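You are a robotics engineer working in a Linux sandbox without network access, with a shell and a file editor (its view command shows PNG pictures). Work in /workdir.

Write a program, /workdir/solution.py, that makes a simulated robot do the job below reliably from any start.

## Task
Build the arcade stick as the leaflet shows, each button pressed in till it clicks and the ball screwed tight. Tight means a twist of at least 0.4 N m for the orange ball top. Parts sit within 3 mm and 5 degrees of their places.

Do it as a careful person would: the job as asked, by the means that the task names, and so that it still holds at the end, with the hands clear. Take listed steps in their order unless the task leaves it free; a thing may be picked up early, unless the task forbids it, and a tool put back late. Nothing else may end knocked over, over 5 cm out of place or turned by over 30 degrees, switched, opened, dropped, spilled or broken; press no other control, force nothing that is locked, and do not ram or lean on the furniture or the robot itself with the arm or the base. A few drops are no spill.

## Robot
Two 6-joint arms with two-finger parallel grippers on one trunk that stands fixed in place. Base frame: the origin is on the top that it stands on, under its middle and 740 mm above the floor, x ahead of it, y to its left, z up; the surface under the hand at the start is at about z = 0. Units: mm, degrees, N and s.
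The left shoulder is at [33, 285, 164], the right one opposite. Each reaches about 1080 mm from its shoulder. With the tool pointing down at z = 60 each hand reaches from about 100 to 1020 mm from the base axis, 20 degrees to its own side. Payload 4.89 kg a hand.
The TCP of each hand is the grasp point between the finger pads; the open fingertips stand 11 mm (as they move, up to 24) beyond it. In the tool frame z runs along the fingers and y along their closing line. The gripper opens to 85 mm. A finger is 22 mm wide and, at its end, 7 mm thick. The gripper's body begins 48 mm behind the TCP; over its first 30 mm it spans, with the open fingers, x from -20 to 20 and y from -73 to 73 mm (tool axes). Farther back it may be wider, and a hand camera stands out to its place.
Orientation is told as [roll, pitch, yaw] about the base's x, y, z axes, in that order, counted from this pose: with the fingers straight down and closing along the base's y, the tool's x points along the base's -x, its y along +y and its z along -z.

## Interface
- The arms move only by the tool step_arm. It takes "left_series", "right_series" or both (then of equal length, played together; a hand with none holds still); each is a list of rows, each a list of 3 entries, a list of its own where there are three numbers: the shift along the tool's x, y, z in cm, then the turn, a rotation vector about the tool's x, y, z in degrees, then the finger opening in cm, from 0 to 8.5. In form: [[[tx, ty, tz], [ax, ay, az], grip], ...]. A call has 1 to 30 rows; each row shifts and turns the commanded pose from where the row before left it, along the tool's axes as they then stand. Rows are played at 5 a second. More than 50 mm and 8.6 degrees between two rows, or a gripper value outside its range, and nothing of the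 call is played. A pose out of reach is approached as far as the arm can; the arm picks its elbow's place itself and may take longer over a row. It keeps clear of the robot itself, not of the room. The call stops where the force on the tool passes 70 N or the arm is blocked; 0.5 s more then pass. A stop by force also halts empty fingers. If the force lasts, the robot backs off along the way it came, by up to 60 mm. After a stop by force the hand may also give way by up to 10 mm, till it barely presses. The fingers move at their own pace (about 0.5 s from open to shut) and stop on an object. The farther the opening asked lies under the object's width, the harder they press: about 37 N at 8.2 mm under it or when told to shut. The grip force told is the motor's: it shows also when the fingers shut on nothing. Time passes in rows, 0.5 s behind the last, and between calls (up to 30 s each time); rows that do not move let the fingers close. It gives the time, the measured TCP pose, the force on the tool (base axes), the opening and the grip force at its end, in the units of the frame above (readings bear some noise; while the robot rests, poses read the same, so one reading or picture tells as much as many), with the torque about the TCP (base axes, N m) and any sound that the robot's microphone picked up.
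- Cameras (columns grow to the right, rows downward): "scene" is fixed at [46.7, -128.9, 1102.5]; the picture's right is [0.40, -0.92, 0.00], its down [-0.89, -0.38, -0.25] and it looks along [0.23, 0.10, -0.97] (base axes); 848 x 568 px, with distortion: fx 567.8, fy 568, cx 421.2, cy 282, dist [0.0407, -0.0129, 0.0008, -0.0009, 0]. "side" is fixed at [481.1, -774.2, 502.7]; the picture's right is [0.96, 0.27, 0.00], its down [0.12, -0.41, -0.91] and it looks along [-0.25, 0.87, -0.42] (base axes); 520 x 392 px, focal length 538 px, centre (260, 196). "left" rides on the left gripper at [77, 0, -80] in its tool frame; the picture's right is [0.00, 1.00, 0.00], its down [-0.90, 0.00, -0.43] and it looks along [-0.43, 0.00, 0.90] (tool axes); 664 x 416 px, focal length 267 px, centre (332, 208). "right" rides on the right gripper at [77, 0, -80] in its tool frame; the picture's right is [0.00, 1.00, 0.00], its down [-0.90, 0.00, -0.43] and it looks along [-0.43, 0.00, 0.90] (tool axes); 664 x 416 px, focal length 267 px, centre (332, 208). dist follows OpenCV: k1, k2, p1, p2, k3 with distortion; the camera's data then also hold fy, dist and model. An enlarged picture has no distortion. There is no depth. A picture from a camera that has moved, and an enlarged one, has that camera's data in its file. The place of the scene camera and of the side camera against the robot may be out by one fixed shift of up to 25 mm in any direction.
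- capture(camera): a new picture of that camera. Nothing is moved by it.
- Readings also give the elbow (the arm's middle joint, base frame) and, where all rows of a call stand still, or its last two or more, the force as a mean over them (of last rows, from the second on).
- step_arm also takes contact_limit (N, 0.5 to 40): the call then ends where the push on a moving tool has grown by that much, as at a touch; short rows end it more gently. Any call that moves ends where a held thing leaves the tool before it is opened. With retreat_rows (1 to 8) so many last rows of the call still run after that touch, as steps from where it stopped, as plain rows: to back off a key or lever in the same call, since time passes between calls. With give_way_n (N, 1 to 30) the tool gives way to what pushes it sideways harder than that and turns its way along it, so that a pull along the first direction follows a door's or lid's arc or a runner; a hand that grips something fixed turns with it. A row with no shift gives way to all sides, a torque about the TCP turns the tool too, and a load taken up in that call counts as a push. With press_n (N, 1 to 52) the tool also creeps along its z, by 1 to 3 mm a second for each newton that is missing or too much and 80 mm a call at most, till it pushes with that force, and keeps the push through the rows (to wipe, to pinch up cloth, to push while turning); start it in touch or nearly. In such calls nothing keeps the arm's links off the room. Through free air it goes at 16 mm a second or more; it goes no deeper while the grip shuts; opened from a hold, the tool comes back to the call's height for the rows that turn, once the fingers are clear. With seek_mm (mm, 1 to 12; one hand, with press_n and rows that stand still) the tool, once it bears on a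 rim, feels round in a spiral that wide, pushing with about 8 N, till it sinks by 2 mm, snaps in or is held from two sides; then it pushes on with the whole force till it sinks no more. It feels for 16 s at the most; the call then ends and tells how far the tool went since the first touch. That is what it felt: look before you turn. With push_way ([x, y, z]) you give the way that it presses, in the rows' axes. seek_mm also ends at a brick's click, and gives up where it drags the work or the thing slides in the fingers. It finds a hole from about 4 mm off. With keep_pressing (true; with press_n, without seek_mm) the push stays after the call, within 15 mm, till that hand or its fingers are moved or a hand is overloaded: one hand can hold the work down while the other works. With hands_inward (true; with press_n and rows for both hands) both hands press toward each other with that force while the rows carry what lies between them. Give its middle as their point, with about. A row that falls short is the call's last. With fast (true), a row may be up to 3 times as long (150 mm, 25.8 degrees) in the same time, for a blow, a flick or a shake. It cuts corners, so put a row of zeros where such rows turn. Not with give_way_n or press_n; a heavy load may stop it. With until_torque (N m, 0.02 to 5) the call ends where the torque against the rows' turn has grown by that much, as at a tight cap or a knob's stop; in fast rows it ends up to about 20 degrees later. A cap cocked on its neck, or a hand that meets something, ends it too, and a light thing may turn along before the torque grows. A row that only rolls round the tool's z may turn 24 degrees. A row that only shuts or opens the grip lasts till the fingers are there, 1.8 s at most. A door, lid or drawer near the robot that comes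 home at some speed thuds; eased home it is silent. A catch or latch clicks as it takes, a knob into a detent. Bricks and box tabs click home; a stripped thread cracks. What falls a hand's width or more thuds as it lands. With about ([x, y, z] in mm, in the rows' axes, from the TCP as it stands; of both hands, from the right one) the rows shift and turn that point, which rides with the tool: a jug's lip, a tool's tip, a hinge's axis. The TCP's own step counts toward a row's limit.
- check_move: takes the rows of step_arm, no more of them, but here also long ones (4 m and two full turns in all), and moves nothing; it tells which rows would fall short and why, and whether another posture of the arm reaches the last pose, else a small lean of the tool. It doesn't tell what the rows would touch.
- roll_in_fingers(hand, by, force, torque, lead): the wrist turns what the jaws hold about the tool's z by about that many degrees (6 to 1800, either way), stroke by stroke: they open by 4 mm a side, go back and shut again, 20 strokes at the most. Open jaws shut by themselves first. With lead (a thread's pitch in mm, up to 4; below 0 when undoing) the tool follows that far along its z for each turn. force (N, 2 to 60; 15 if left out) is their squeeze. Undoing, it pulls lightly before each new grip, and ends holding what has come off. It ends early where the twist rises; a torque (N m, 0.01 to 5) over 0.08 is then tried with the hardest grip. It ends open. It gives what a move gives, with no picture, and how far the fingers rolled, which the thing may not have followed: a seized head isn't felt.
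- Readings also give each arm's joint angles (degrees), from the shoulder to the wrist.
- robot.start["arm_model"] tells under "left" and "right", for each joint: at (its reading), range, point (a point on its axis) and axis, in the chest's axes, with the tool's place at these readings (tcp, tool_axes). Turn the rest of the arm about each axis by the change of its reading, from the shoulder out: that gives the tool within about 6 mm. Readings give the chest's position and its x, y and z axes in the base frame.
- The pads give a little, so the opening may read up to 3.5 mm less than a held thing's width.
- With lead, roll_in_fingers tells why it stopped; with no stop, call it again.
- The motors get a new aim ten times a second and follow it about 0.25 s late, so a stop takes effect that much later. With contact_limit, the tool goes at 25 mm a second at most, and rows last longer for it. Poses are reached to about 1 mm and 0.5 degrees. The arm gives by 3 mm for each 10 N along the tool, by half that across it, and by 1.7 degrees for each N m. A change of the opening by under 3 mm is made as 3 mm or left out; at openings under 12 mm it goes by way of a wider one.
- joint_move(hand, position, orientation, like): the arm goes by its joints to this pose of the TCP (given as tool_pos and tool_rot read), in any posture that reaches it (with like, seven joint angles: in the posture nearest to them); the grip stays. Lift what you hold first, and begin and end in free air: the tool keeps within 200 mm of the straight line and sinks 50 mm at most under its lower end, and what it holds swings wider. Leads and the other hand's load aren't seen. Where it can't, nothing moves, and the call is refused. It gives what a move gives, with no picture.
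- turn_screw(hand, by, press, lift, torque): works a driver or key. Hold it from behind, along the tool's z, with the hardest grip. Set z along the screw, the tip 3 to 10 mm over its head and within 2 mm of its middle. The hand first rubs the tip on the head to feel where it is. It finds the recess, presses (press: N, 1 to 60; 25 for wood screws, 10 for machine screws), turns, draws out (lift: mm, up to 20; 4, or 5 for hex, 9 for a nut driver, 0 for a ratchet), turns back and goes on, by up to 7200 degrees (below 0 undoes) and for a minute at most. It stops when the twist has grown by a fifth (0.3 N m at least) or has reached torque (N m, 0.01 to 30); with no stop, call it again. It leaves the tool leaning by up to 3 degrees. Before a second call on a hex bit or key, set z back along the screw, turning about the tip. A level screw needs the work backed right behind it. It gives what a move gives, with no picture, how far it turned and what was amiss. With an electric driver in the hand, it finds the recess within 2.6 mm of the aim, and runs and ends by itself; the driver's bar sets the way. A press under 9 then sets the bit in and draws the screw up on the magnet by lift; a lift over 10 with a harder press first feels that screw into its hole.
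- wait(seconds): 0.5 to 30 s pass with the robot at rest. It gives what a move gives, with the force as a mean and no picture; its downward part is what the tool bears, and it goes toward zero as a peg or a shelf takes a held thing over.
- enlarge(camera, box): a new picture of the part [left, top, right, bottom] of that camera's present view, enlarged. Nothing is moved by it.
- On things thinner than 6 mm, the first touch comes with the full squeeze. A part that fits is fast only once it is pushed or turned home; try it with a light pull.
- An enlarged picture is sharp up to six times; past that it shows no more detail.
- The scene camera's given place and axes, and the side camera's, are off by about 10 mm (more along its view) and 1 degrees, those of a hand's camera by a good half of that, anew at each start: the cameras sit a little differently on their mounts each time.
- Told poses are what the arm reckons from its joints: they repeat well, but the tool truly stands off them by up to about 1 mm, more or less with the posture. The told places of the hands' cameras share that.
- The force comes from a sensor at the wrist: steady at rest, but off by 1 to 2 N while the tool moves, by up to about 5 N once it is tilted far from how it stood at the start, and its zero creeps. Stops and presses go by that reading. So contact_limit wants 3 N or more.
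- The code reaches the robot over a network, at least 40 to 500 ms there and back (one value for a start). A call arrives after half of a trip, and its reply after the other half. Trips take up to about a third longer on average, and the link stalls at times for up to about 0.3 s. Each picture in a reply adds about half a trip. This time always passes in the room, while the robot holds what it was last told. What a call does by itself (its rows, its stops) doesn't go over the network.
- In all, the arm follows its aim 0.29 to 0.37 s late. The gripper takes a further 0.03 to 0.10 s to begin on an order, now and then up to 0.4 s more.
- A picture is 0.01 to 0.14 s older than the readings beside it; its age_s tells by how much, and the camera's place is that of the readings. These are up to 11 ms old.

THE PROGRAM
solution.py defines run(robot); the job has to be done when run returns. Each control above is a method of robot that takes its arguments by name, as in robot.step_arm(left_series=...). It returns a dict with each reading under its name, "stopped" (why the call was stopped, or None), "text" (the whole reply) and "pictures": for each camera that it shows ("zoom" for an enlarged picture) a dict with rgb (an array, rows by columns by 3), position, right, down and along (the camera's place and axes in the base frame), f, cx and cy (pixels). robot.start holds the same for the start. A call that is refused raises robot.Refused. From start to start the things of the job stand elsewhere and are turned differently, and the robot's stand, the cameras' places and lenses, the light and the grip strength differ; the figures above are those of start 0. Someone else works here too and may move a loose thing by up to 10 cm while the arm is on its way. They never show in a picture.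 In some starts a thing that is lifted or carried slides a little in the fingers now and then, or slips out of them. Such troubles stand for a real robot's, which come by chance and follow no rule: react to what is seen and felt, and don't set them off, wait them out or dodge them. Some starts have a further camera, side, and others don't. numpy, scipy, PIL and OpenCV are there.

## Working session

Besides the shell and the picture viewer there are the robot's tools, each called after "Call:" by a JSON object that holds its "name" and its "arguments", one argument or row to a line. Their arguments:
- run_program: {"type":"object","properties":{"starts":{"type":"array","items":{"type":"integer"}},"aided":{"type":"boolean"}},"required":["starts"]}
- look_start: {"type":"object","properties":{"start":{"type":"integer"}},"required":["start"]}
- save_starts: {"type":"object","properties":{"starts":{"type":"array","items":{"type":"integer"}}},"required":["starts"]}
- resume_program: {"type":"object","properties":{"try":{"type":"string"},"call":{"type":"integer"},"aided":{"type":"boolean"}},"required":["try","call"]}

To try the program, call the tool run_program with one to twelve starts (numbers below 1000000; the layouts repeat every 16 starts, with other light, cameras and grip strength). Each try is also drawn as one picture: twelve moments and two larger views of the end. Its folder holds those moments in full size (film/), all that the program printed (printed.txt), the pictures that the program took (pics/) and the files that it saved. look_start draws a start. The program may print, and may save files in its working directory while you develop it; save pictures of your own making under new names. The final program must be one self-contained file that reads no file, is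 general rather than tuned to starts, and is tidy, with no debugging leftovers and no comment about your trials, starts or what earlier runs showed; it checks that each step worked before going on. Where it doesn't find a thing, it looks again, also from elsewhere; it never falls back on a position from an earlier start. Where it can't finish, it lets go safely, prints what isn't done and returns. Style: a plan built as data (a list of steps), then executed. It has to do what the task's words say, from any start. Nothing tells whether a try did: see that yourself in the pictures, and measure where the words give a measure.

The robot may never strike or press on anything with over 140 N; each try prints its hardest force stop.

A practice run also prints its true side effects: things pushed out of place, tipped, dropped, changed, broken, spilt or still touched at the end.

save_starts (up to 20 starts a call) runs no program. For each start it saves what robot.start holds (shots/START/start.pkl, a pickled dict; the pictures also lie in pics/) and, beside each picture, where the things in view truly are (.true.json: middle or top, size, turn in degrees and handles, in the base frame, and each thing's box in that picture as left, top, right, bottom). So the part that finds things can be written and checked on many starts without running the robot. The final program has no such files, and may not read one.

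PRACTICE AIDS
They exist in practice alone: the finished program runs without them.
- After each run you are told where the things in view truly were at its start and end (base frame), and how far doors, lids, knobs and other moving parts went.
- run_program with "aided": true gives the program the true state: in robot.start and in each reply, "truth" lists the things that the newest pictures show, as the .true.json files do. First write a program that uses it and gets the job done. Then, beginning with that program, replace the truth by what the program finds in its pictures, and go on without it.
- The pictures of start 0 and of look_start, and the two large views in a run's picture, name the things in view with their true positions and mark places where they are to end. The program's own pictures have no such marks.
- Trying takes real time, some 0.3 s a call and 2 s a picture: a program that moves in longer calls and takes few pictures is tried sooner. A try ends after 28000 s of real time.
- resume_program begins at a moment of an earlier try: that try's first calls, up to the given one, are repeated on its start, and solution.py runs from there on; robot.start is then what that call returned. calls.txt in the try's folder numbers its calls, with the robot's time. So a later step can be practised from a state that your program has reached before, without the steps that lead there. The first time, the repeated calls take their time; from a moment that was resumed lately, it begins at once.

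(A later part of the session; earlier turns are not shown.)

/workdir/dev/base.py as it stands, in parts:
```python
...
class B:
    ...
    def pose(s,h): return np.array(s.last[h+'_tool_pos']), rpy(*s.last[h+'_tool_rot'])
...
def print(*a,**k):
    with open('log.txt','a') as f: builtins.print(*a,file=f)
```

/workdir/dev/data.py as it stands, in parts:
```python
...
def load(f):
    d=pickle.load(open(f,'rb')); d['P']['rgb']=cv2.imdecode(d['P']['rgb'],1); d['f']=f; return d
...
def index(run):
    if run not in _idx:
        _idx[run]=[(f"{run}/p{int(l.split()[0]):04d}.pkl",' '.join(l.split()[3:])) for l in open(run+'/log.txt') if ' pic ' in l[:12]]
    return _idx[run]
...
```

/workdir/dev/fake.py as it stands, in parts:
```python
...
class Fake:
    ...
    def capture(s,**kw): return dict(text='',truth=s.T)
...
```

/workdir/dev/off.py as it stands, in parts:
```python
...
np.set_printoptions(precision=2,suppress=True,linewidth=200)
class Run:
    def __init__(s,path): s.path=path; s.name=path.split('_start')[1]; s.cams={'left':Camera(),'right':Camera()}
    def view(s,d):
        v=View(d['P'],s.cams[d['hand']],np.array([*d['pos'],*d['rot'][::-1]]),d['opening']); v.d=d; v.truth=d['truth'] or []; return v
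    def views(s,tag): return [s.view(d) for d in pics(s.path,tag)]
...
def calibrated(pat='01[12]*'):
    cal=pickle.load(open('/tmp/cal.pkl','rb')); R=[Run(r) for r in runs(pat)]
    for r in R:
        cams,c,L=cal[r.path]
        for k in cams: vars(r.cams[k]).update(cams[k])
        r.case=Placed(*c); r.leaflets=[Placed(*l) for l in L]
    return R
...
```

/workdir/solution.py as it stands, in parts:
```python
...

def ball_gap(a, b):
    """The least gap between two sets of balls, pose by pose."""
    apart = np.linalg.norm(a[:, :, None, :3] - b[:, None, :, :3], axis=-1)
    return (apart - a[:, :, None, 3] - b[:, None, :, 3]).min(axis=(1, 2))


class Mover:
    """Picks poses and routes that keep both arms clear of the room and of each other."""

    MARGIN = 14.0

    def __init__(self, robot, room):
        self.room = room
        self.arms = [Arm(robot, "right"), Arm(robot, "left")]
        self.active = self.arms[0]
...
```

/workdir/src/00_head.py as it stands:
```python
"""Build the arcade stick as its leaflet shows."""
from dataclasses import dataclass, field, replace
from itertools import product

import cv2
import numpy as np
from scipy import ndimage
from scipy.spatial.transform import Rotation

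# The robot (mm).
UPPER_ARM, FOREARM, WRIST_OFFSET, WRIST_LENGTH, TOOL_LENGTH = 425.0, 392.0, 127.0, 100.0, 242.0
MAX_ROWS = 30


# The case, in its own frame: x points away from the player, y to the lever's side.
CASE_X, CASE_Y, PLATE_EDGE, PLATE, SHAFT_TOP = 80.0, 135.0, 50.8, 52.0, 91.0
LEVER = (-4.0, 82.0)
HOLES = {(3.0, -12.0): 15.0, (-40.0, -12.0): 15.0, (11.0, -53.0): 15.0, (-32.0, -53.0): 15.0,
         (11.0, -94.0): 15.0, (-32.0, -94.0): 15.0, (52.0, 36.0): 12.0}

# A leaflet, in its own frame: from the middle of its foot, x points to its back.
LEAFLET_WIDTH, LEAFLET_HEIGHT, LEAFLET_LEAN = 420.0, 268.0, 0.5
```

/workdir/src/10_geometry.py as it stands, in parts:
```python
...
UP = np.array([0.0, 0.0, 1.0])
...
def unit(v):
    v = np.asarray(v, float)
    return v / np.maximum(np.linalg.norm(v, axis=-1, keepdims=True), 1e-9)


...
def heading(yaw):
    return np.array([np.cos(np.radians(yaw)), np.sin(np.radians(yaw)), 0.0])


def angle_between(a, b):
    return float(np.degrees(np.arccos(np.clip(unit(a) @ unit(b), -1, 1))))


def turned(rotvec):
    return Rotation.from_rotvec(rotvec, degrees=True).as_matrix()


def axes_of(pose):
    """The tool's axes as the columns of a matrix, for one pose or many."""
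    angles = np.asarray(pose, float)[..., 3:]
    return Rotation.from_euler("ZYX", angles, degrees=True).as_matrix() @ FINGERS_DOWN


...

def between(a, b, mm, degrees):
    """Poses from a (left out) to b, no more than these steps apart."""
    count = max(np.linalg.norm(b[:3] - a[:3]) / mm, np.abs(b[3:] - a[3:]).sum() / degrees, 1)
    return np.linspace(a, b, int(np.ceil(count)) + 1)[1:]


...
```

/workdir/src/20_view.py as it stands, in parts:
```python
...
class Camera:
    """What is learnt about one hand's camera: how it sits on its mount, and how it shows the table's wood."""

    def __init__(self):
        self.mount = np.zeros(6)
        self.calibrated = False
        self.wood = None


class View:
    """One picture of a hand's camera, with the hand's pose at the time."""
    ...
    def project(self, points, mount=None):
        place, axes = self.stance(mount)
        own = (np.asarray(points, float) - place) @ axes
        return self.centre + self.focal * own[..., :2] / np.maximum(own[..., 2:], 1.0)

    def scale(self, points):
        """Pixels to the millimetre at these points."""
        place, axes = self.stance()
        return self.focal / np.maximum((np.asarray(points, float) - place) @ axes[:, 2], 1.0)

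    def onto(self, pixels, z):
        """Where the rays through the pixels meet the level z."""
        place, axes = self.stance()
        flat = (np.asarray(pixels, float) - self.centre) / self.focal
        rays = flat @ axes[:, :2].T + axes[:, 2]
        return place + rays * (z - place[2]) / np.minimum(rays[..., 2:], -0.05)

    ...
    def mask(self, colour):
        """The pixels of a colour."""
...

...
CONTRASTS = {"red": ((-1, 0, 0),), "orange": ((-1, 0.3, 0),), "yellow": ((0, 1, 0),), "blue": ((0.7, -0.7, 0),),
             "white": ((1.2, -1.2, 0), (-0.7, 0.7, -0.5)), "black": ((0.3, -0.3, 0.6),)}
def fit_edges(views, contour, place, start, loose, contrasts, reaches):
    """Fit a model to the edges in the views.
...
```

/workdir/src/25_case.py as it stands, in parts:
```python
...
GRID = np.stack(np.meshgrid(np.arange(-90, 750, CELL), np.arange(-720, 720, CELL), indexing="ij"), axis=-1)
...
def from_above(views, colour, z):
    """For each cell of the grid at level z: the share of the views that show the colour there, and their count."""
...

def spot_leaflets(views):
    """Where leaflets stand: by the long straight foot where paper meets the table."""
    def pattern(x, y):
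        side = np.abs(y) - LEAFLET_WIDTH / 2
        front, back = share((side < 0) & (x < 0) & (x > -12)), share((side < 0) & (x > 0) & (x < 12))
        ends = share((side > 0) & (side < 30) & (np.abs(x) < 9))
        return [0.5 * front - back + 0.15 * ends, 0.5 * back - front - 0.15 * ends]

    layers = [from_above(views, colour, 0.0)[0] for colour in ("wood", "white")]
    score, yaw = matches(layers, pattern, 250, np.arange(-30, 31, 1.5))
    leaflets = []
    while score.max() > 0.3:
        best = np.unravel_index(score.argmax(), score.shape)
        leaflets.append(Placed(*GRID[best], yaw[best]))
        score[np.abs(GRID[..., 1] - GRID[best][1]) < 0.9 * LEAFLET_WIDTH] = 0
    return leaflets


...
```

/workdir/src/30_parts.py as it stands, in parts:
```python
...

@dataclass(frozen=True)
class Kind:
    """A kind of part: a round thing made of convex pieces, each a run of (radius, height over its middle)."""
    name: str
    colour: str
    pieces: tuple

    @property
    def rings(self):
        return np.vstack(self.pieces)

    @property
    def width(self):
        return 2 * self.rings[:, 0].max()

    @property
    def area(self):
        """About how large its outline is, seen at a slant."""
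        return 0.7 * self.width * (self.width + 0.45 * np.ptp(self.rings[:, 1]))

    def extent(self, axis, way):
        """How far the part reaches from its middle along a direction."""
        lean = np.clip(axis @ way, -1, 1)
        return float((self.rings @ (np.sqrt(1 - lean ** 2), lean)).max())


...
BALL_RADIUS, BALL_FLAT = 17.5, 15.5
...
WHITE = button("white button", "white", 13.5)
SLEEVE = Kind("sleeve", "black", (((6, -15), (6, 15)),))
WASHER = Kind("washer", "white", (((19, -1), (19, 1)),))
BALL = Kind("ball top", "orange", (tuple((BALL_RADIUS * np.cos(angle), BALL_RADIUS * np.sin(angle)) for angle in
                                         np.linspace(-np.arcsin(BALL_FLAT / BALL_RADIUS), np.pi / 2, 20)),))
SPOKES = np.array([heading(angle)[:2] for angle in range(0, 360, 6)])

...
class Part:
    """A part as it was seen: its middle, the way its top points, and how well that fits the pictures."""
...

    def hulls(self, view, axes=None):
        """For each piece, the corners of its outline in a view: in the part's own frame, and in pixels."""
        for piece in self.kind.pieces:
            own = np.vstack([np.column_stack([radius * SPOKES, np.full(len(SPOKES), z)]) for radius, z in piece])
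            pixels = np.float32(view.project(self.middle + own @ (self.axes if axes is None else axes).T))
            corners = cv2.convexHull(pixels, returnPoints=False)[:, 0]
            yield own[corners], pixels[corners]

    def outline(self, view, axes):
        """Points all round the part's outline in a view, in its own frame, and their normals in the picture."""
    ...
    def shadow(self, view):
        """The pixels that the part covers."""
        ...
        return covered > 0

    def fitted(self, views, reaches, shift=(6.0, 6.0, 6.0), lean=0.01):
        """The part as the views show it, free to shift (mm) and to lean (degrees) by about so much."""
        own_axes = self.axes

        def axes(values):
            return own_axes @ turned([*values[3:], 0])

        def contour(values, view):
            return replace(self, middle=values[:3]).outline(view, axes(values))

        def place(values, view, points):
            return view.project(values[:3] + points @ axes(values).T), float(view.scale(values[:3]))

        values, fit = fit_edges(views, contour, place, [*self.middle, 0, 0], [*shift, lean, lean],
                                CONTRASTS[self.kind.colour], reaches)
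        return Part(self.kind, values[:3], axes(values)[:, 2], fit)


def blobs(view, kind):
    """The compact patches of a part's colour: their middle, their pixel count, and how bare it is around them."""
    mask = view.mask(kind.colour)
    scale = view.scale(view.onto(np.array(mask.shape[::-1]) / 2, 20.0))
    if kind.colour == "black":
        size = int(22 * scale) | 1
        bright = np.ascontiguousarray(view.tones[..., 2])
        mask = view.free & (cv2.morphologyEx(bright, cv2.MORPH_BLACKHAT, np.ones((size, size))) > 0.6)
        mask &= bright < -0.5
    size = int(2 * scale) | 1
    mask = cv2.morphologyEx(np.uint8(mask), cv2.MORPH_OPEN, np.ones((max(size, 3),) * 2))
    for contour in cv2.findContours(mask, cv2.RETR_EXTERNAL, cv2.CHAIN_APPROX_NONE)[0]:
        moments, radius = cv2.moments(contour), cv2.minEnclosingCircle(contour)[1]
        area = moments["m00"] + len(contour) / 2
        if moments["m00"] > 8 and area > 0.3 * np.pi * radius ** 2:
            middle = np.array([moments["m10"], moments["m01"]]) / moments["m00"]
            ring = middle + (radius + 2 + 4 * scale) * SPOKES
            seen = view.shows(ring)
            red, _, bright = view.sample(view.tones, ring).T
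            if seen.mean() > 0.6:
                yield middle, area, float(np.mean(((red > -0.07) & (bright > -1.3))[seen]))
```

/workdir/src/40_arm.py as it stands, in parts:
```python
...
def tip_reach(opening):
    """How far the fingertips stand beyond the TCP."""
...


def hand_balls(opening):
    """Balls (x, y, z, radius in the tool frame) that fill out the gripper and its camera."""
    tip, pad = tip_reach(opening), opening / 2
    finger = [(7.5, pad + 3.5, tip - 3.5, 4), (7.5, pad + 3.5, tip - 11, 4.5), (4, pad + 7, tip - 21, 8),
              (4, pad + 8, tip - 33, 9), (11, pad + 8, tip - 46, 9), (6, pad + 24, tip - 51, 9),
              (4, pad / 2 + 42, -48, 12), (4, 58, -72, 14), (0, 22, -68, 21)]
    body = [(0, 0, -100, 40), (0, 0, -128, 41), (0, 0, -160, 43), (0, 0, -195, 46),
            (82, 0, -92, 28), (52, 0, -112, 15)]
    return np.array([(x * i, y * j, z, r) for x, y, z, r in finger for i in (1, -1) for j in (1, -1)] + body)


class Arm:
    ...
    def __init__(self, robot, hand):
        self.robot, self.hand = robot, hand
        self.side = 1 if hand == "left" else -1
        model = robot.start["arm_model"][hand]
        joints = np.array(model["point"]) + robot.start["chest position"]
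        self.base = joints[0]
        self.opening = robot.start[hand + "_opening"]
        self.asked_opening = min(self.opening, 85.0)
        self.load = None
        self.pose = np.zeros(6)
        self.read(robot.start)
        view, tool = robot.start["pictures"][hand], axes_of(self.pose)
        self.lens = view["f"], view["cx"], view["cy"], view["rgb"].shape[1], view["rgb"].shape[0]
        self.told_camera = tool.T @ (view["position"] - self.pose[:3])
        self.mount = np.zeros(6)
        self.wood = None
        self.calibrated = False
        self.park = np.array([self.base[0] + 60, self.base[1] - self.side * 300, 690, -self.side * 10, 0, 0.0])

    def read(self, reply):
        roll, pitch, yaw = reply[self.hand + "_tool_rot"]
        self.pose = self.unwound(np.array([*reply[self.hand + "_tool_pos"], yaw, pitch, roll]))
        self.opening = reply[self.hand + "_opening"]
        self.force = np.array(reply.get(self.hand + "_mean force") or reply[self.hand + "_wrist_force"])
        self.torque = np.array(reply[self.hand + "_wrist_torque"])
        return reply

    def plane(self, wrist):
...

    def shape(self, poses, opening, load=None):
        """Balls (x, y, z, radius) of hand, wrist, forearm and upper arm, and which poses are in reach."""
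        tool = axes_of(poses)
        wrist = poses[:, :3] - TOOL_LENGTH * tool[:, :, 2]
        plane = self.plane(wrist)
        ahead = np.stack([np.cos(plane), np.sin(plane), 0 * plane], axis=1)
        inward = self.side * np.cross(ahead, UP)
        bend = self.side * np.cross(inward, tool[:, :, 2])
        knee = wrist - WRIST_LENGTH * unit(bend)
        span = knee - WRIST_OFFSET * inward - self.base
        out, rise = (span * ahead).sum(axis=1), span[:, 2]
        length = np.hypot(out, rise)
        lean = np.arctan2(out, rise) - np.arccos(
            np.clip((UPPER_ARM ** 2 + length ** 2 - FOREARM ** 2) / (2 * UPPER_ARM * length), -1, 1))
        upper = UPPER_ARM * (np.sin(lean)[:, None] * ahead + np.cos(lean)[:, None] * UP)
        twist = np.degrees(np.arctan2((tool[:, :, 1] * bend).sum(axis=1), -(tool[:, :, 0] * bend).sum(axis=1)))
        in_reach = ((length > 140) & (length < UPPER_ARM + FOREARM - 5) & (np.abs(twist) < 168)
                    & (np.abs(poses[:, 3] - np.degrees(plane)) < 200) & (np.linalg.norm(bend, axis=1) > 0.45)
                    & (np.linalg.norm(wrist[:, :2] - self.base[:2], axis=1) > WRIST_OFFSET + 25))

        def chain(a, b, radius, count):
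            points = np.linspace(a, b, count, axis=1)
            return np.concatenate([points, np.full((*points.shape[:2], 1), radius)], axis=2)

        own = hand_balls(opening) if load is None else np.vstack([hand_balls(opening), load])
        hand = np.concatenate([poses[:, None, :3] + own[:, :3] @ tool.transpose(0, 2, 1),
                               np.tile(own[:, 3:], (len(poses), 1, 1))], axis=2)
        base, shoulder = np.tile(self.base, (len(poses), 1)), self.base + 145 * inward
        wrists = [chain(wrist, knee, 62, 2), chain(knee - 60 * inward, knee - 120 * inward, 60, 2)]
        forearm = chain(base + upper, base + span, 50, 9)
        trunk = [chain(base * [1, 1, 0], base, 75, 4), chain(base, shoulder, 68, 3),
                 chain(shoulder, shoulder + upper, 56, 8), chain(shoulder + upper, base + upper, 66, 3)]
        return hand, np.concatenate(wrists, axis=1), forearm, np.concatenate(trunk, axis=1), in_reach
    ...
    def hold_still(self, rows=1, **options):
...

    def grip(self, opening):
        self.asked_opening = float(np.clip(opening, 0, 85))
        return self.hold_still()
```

View /tmp/a.png

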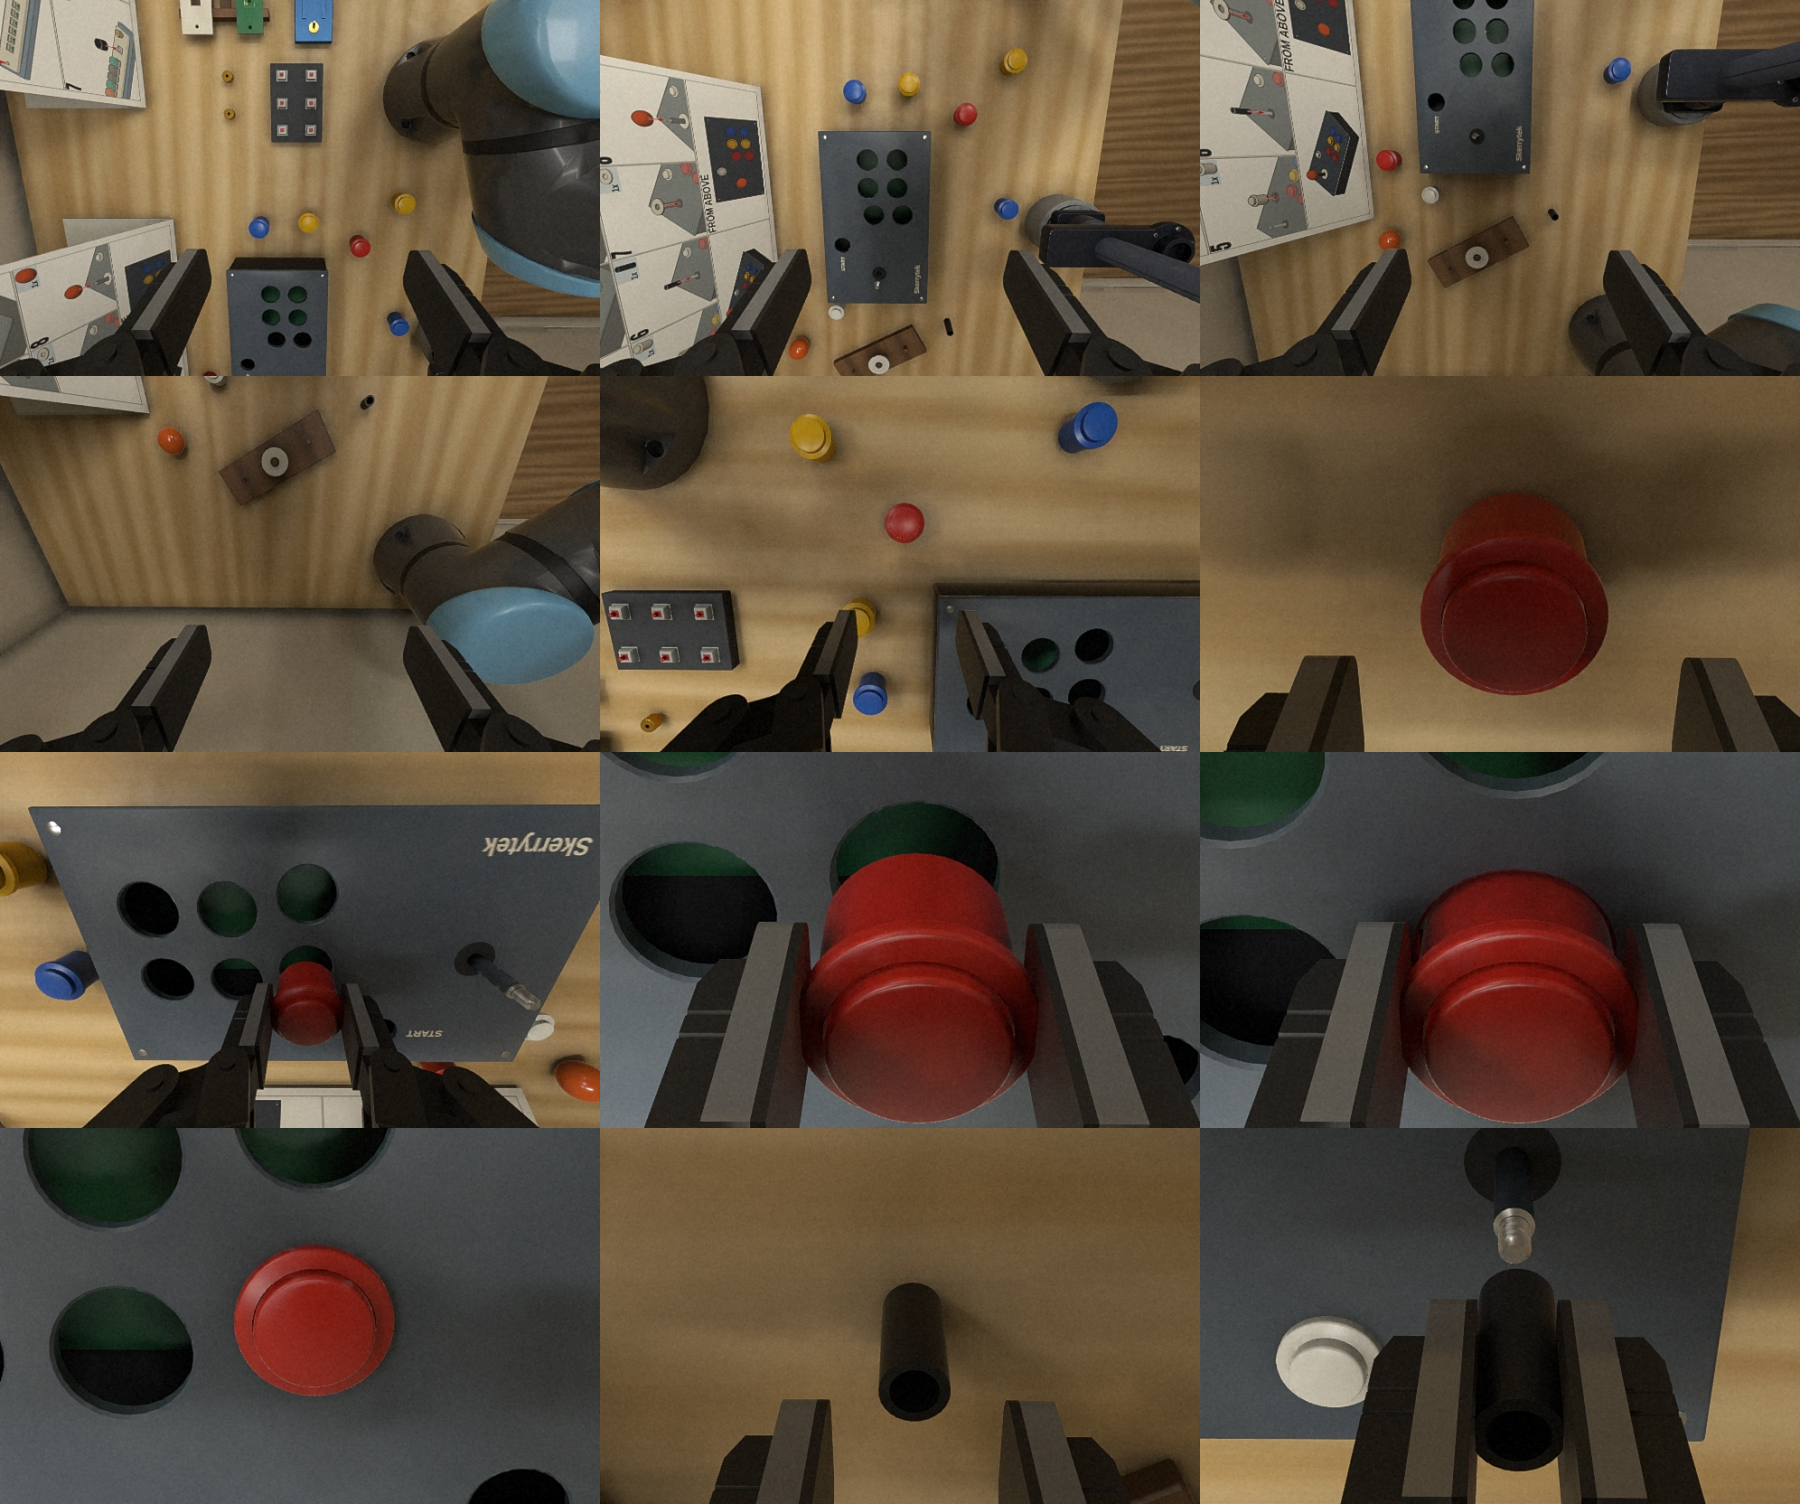

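```bash
cd /workdir && cp -r src /tmp/src_bak_$(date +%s) && python3 - <<'E'
import re
def sub(f,a,b,cnt=1):
    s=open(f).read(); assert a in s,(f,a); open(f,'w').write(s.replace(a,b,cnt))
sub('src/00_head.py','''from dataclasses import dataclass, field, replace
from itertools import product
''','''from collections import deque
from dataclasses import dataclass, field, replace
from itertools import cycle, islice, product
''')
sub('src/00_head.py','''MAX_ROWS = 30

''','''FINGER_WIDTH, WIDE_OPEN = 22.0, 85.0
MAX_ROWS = 30
CRUISE = 135.0
''')
sub('src/10_geometry.py','''@dataclass
class Placed:''','''def ball_gap(a, b):
    """The least gap between two sets of balls (x, y, z, radius), for each pose."""
    apart = np.linalg.norm(a[:, :, None, :3] - b[:, None, :, :3], axis=3)
    return (apart - a[:, :, None, 3] - b[:, None, :, 3]).min(axis=(1, 2))


def crossing(rays):
    """The point nearest to all the rays, each given by two of its points."""
    across = [np.eye(3) - np.outer(unit(b - a), unit(b - a)) for a, b in rays]
    return np.linalg.lstsq(sum(across), sum(m @ a for m, (a, _) in zip(across, rays)), rcond=None)[0]


@dataclass
class Placed:''')
sub('src/20_view.py','''    """What is learnt about one hand's camera: how it sits on its mount, and how it shows the table's wood."""

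    def __init__(self):
        self.mount = np.zeros(6)
        self.calibrated = False
        self.wood = None
''','''    """One hand's camera: its lens, its told place on the tool, how it is off that, and how it shows the wood."""

    def __init__(self, picture, pose):
        tool = axes_of(pose)
        self.focal, self.centre = picture["f"], np.array([picture["cx"], picture["cy"]])
        self.size = np.array(picture["rgb"].shape[1::-1])
        self.place = (picture["position"] - pose[:3]) @ tool
        self.axes = tool.T @ np.column_stack([picture["right"], picture["down"], picture["along"]])
        self.mount = np.zeros(6)
        self.calibrated = False
        self.wood = None

    def box(self, point, span):
        """The part of the picture that shows span mm all round a point of the tool frame."""
        own = ((point - self.place) @ self.axes - self.mount[:3]) @ turned(self.mount[3:])
        half = self.size * np.clip(self.focal * span / own[2] / self.size[1], 1 / 12, 1 / 2)
        middle = np.clip(self.centre + self.focal * own[:2] / own[2], half, self.size - half)
        return [int(edge) for edge in (*(middle - half), *(middle + half))]
''')
sub('src/20_view.py','''((12, pad, pad + 8.5, tip), (12, pad, pad + 9, tip - 50))''' if False else '''    def onto(self, pixels, z):''','''    def onto(self, pixels, z):''')

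# parts
sub('src/30_parts.py','''    """A kind of part: a round thing made of convex pieces, each a run of (radius, height over its middle)."""
    name: str
    colour: str
    pieces: tuple
''','''    """A kind of part: a round thing made of convex pieces, each a run of (radius, height over its middle).

    It is gripped at the height hold, with the fingertips depth beyond that, asking squeeze under its width.
    """
    name: str
    colour: str
    pieces: tuple
    hold: float = 8.0
    depth: float = 11.0
    squeeze: float = 8.0
    either_way_up: bool = False

    @property
    def head(self):
        """What shows of it once its body is down a hole."""
        return replace(self, pieces=self.pieces[1:] or self.pieces)
''')
sub('src/30_parts.py','''SLEEVE = Kind("sleeve", "black", (((6, -15), (6, 15)),))
WASHER = Kind("washer", "white", (((19, -1), (19, 1)),))
BALL = Kind("ball top", "orange", (tuple((BALL_RADIUS * np.cos(angle), BALL_RADIUS * np.sin(angle)) for angle in
                                         np.linspace(-np.arcsin(BALL_FLAT / BALL_RADIUS), np.pi / 2, 20)),))
''','''SLEEVE = Kind("sleeve", "black", (((6, -15), (6, 15)),), either_way_up=True)
WASHER = Kind("washer", "white", (((19, -1), (19, 1)),), hold=0.0, depth=6.0, squeeze=4.0, either_way_up=True)
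BALL = Kind("ball top", "orange", (tuple((BALL_RADIUS * np.cos(angle), BALL_RADIUS * np.sin(angle)) for angle in
                                         np.linspace(-np.arcsin(BALL_FLAT / BALL_RADIUS), np.pi / 2, 20)),),
            hold=0.0, depth=9.5)
''')
sub('src/30_parts.py','''    def hulls(self''','''    @property
    def tilt(self):
        return angle_between(self.axis, UP)

    def to_tool(self, pose):
        return replace(self, middle=(self.middle - pose[:3]) @ axes_of(pose), axis=self.axis @ axes_of(pose))

    def to_room(self, pose):
        return replace(self, middle=pose[:3] + axes_of(pose) @ self.middle, axis=axes_of(pose) @ self.axis)

    def hulls(self''')
s=open('src/30_parts.py').read()
a=s.index('    def fitted('); b=s.index('def blobs(')
s=s[:a]+'''    def fitted(self, views, reaches, shift=(6.0, 6.0, 6.0), lean=0.01, frame=np.eye(3)):
        """The part as the views show it, free to shift (mm along the frame) and to lean (degrees) by about so much."""
        own_axes = self.axes

        def middle(values):
            return self.middle + frame @ values[:3]

        def axes(values):
            return own_axes @ turned([*values[3:], 0])

        def contour(values, view):
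            return replace(self, middle=middle(values)).outline(view, axes(values))

        def place(values, view, points):
            return view.project(middle(values) + points @ axes(values).T), float(view.scale(middle(values)))

        values, fit = fit_edges(views, contour, place, np.zeros(5), [*shift, lean, lean],
                                CONTRASTS[self.kind.colour], reaches)
        covered = [view.mask(self.kind.colour)[part.shadow(view) & view.free] for view in views
                   for part in [Part(self.kind, middle(values), axes(values)[:, 2])]]
        colour = np.concatenate([[False], *covered]).mean()
        return Part(self.kind, middle(values), axes(values)[:, 2], fit * min(colour / 0.5, 1.0))


def best_of(parts):
    return max(parts, key=lambda part: part.fit)


def recognise(kind, middle, views):
    """The part that the views show about there, whichever way up it is."""
    part = Part(kind, middle).fitted(views, (6, 3, 1.5, 1))
    if part.fit > 0.85 or kind is BALL:
        return part
    sunk = replace(Part(kind.head, middle - 10 * UP).fitted(views, (6, 3, 1.5, 1)), kind=kind)
    axes = [UP, -UP] + [heading(yaw) + rise * UP for yaw in range(0, 360, 30) for rise in (0.0, 1.0)]
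    other = best_of(Part(kind, middle, unit(axis)).fitted(views, (8, 4, 2, 1), lean=20) for axis in axes)
    other = other.fitted(views, (2, 1, 1), lean=10)
    if kind.either_way_up and other.axis[2] < 0:
        other.axis = -other.axis
    part = best_of([part, sunk]) if abs(sunk.middle[2] - PLATE + 4) < 5 else part
    return other if other.fit > part.fit + 0.05 else part


'''+s[b:]
open('src/30_parts.py','w').write(s)

# arm
sub('src/40_arm.py','''        self.asked_opening = min(self.opening, 85.0)
        self.load = None
        self.pose = np.zeros(6)
        self.read(robot.start)
        view, tool = robot.start["pictures"][hand], axes_of(self.pose)
        self.lens = view["f"], view["cx"], view["cy"], view["rgb"].shape[1], view["rgb"].shape[0]
        self.told_camera = tool.T @ (view["position"] - self.pose[:3])
        self.mount = np.zeros(6)
        self.wood = None
        self.calibrated = False
''','''        self.asked_opening = min(self.opening, WIDE_OPEN)
        self.held = None
        self.camera = Camera(robot.start["pictures"][hand], self.pose)
''')
sub('src/40_arm.py','''        self.opening = robot.start[hand + "_opening"]
''','''        self.read(robot.start)
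''')
sub('src/40_arm.py','''        self.force = np.array(reply.get(self.hand + "_mean force") or reply[self.hand + "_wrist_force"])
        self.torque = np.array(reply[self.hand + "_wrist_torque"])
        return reply
''','''        self.squeezes = reply[self.hand + "_finger_force"] > 3.0
        return reply
''')
sub('src/40_arm.py','def shape(self, poses, opening, load=None):','def shape(self, poses, opening, held=None):')
sub('src/40_arm.py','own = hand_balls(opening) if load is None else np.vstack([hand_balls(opening), load])','own = np.vstack([hand_balls(opening), *([(*held.middle, 19.0)] if held else [])])')
sub('src/40_arm.py','length > 140','length > 165')
sub('src/40_arm.py','np.clip(opening, 0, 85))\n        return self.hold_still()\n','''np.clip(opening, 0, WIDE_OPEN))
        return self.hold_still(**options)

    def look(self, point=None, span=40.0):
        """A picture of the hand's camera: the whole of it, or enlarged round a point."""
        if point is None:
            picture = self.robot.capture(camera=self.hand)["pictures"][self.hand]
        else:
            box = self.camera.box((point - self.pose[:3]) @ axes_of(self.pose), span)
            picture = self.robot.enlarge(camera=self.hand, box=box)["pictures"]["zoom"]
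        return View(picture, self.camera, self.pose, self.opening)
''')
sub('src/40_arm.py','def grip(self, opening):','def grip(self, opening, **options):')
sub('src/40_arm.py','''def hand_balls(''','''def tip_height(pose, opening):
    """The height of the fingertips' lowest corner."""
    pitch = np.radians(pose[4])
    return pose[2] - tip_reach(opening) * np.cos(pitch) - FINGER_WIDTH / 2 * abs(np.sin(pitch))


def hand_balls(''')
sub('src/10_geometry.py','''def between(''','''def backed(pose, by):
    """The pose drawn back along its fingers."""
    return pose - [*(by * axes_of(pose)[:, 2]), 0, 0, 0]


def between(''')

# case: wall
sub('src/25_case.py','''def spot_leaflets(views):''','''def spot_table_ends(views):
    """How far the table's wood runs ahead and to the left; walls may stand there."""
    wood = ndimage.binary_opening(from_above(views, "wood", 0.0)[0] > 0.5, np.ones((7, 7)))
    patches, _ = ndimage.label(wood)
    table = patches == np.bincount(patches[wood], minlength=1).argmax()
    return GRID[table].max(axis=0)


def spot_leaflets(views):''')
E
cat > /tmp/t8.py <<'E'
exec(open('/workdir/dev/off.py').read())
R=calibrated()
for r in R:
    V=r.views('survey'); print(r.name,np.array([r.case.x,r.case.y,r.case.yaw]),spot_table_ends(V)-(r.case.x,r.case.y),[(int(l.x),int(l.y),int(l.yaw)) for l in spot_leaflets(V)])
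E
python3 - <<'E'
s=open('/workdir/dev/off.py').read()
s=s.replace("s.cams={'left':Camera(),'right':Camera()}","s.cams={h:Camera(_ST['pictures'][h],np.array([*_ST[h+'_tool_pos'],*_ST[h+'_tool_rot'][::-1]])) for h in('left','right')}")
s=s.replace("class Run:","_ST=pickle.load(open('/workdir/shots/0/start.pkl','rb'))\nclass Run:")
open('/workdir/dev/off.py','w').write(s)
E
python3 /tmp/t8.py
```

```text
0 [301.55  86.37   0.02] [436.45 549.63] [(501, 15, 6), (510, -507, 0), (738, 525, 0)]
1 [300.38 -15.9    0.06] [434.62 549.9 ] [(498, -66, 3), (738, 432, 0), (510, -609, 0)]
2 [298.89 -14.27  -0.63] [427.11 554.27] [(486, 117, -3), (504, -609, 0)]
3 [299.38 -14.3   -0.1 ] [432.62 551.3 ] [(483, 45, 0), (507, -606, 0)]
10 [298.25 -14.51  -0.09] [433.75 551.51] [(426, 45, 0), (507, -606, 0)]
13 [249.79  33.76  -0.  ] [434.21 551.24] [(474, 18, 0), (459, -558, 0), (687, 540, 0)]
4 [302.04 -14.76  -0.01] [435.96 551.76] [(513, -93, 3), (738, 399, 0), (513, -609, 0)]
5 [301.64 -14.58  -0.06] [436.36 551.58] [(501, 72, 0), (738, -306, 0)]
6 [250.79 -15.32  -0.1 ] [436.21 552.32] [(471, -24, 0), (459, -609, 0), (687, 477, 0)]
7 [300.16 -14.84   0.03] [431.84 548.84] [(504, -42, -4), (735, 447, 0), (510, -606, 0)]
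8 [300.9  -13.83   0.08] [434.1  550.83] [(513, -51, 1), (738, 441, 0), (510, -606, 0)]
9 [300.6  -16.    -0.04] [434.4 550. ] [(483, -9, 0), (738, 513, 0), (510, -609, 0)]
```

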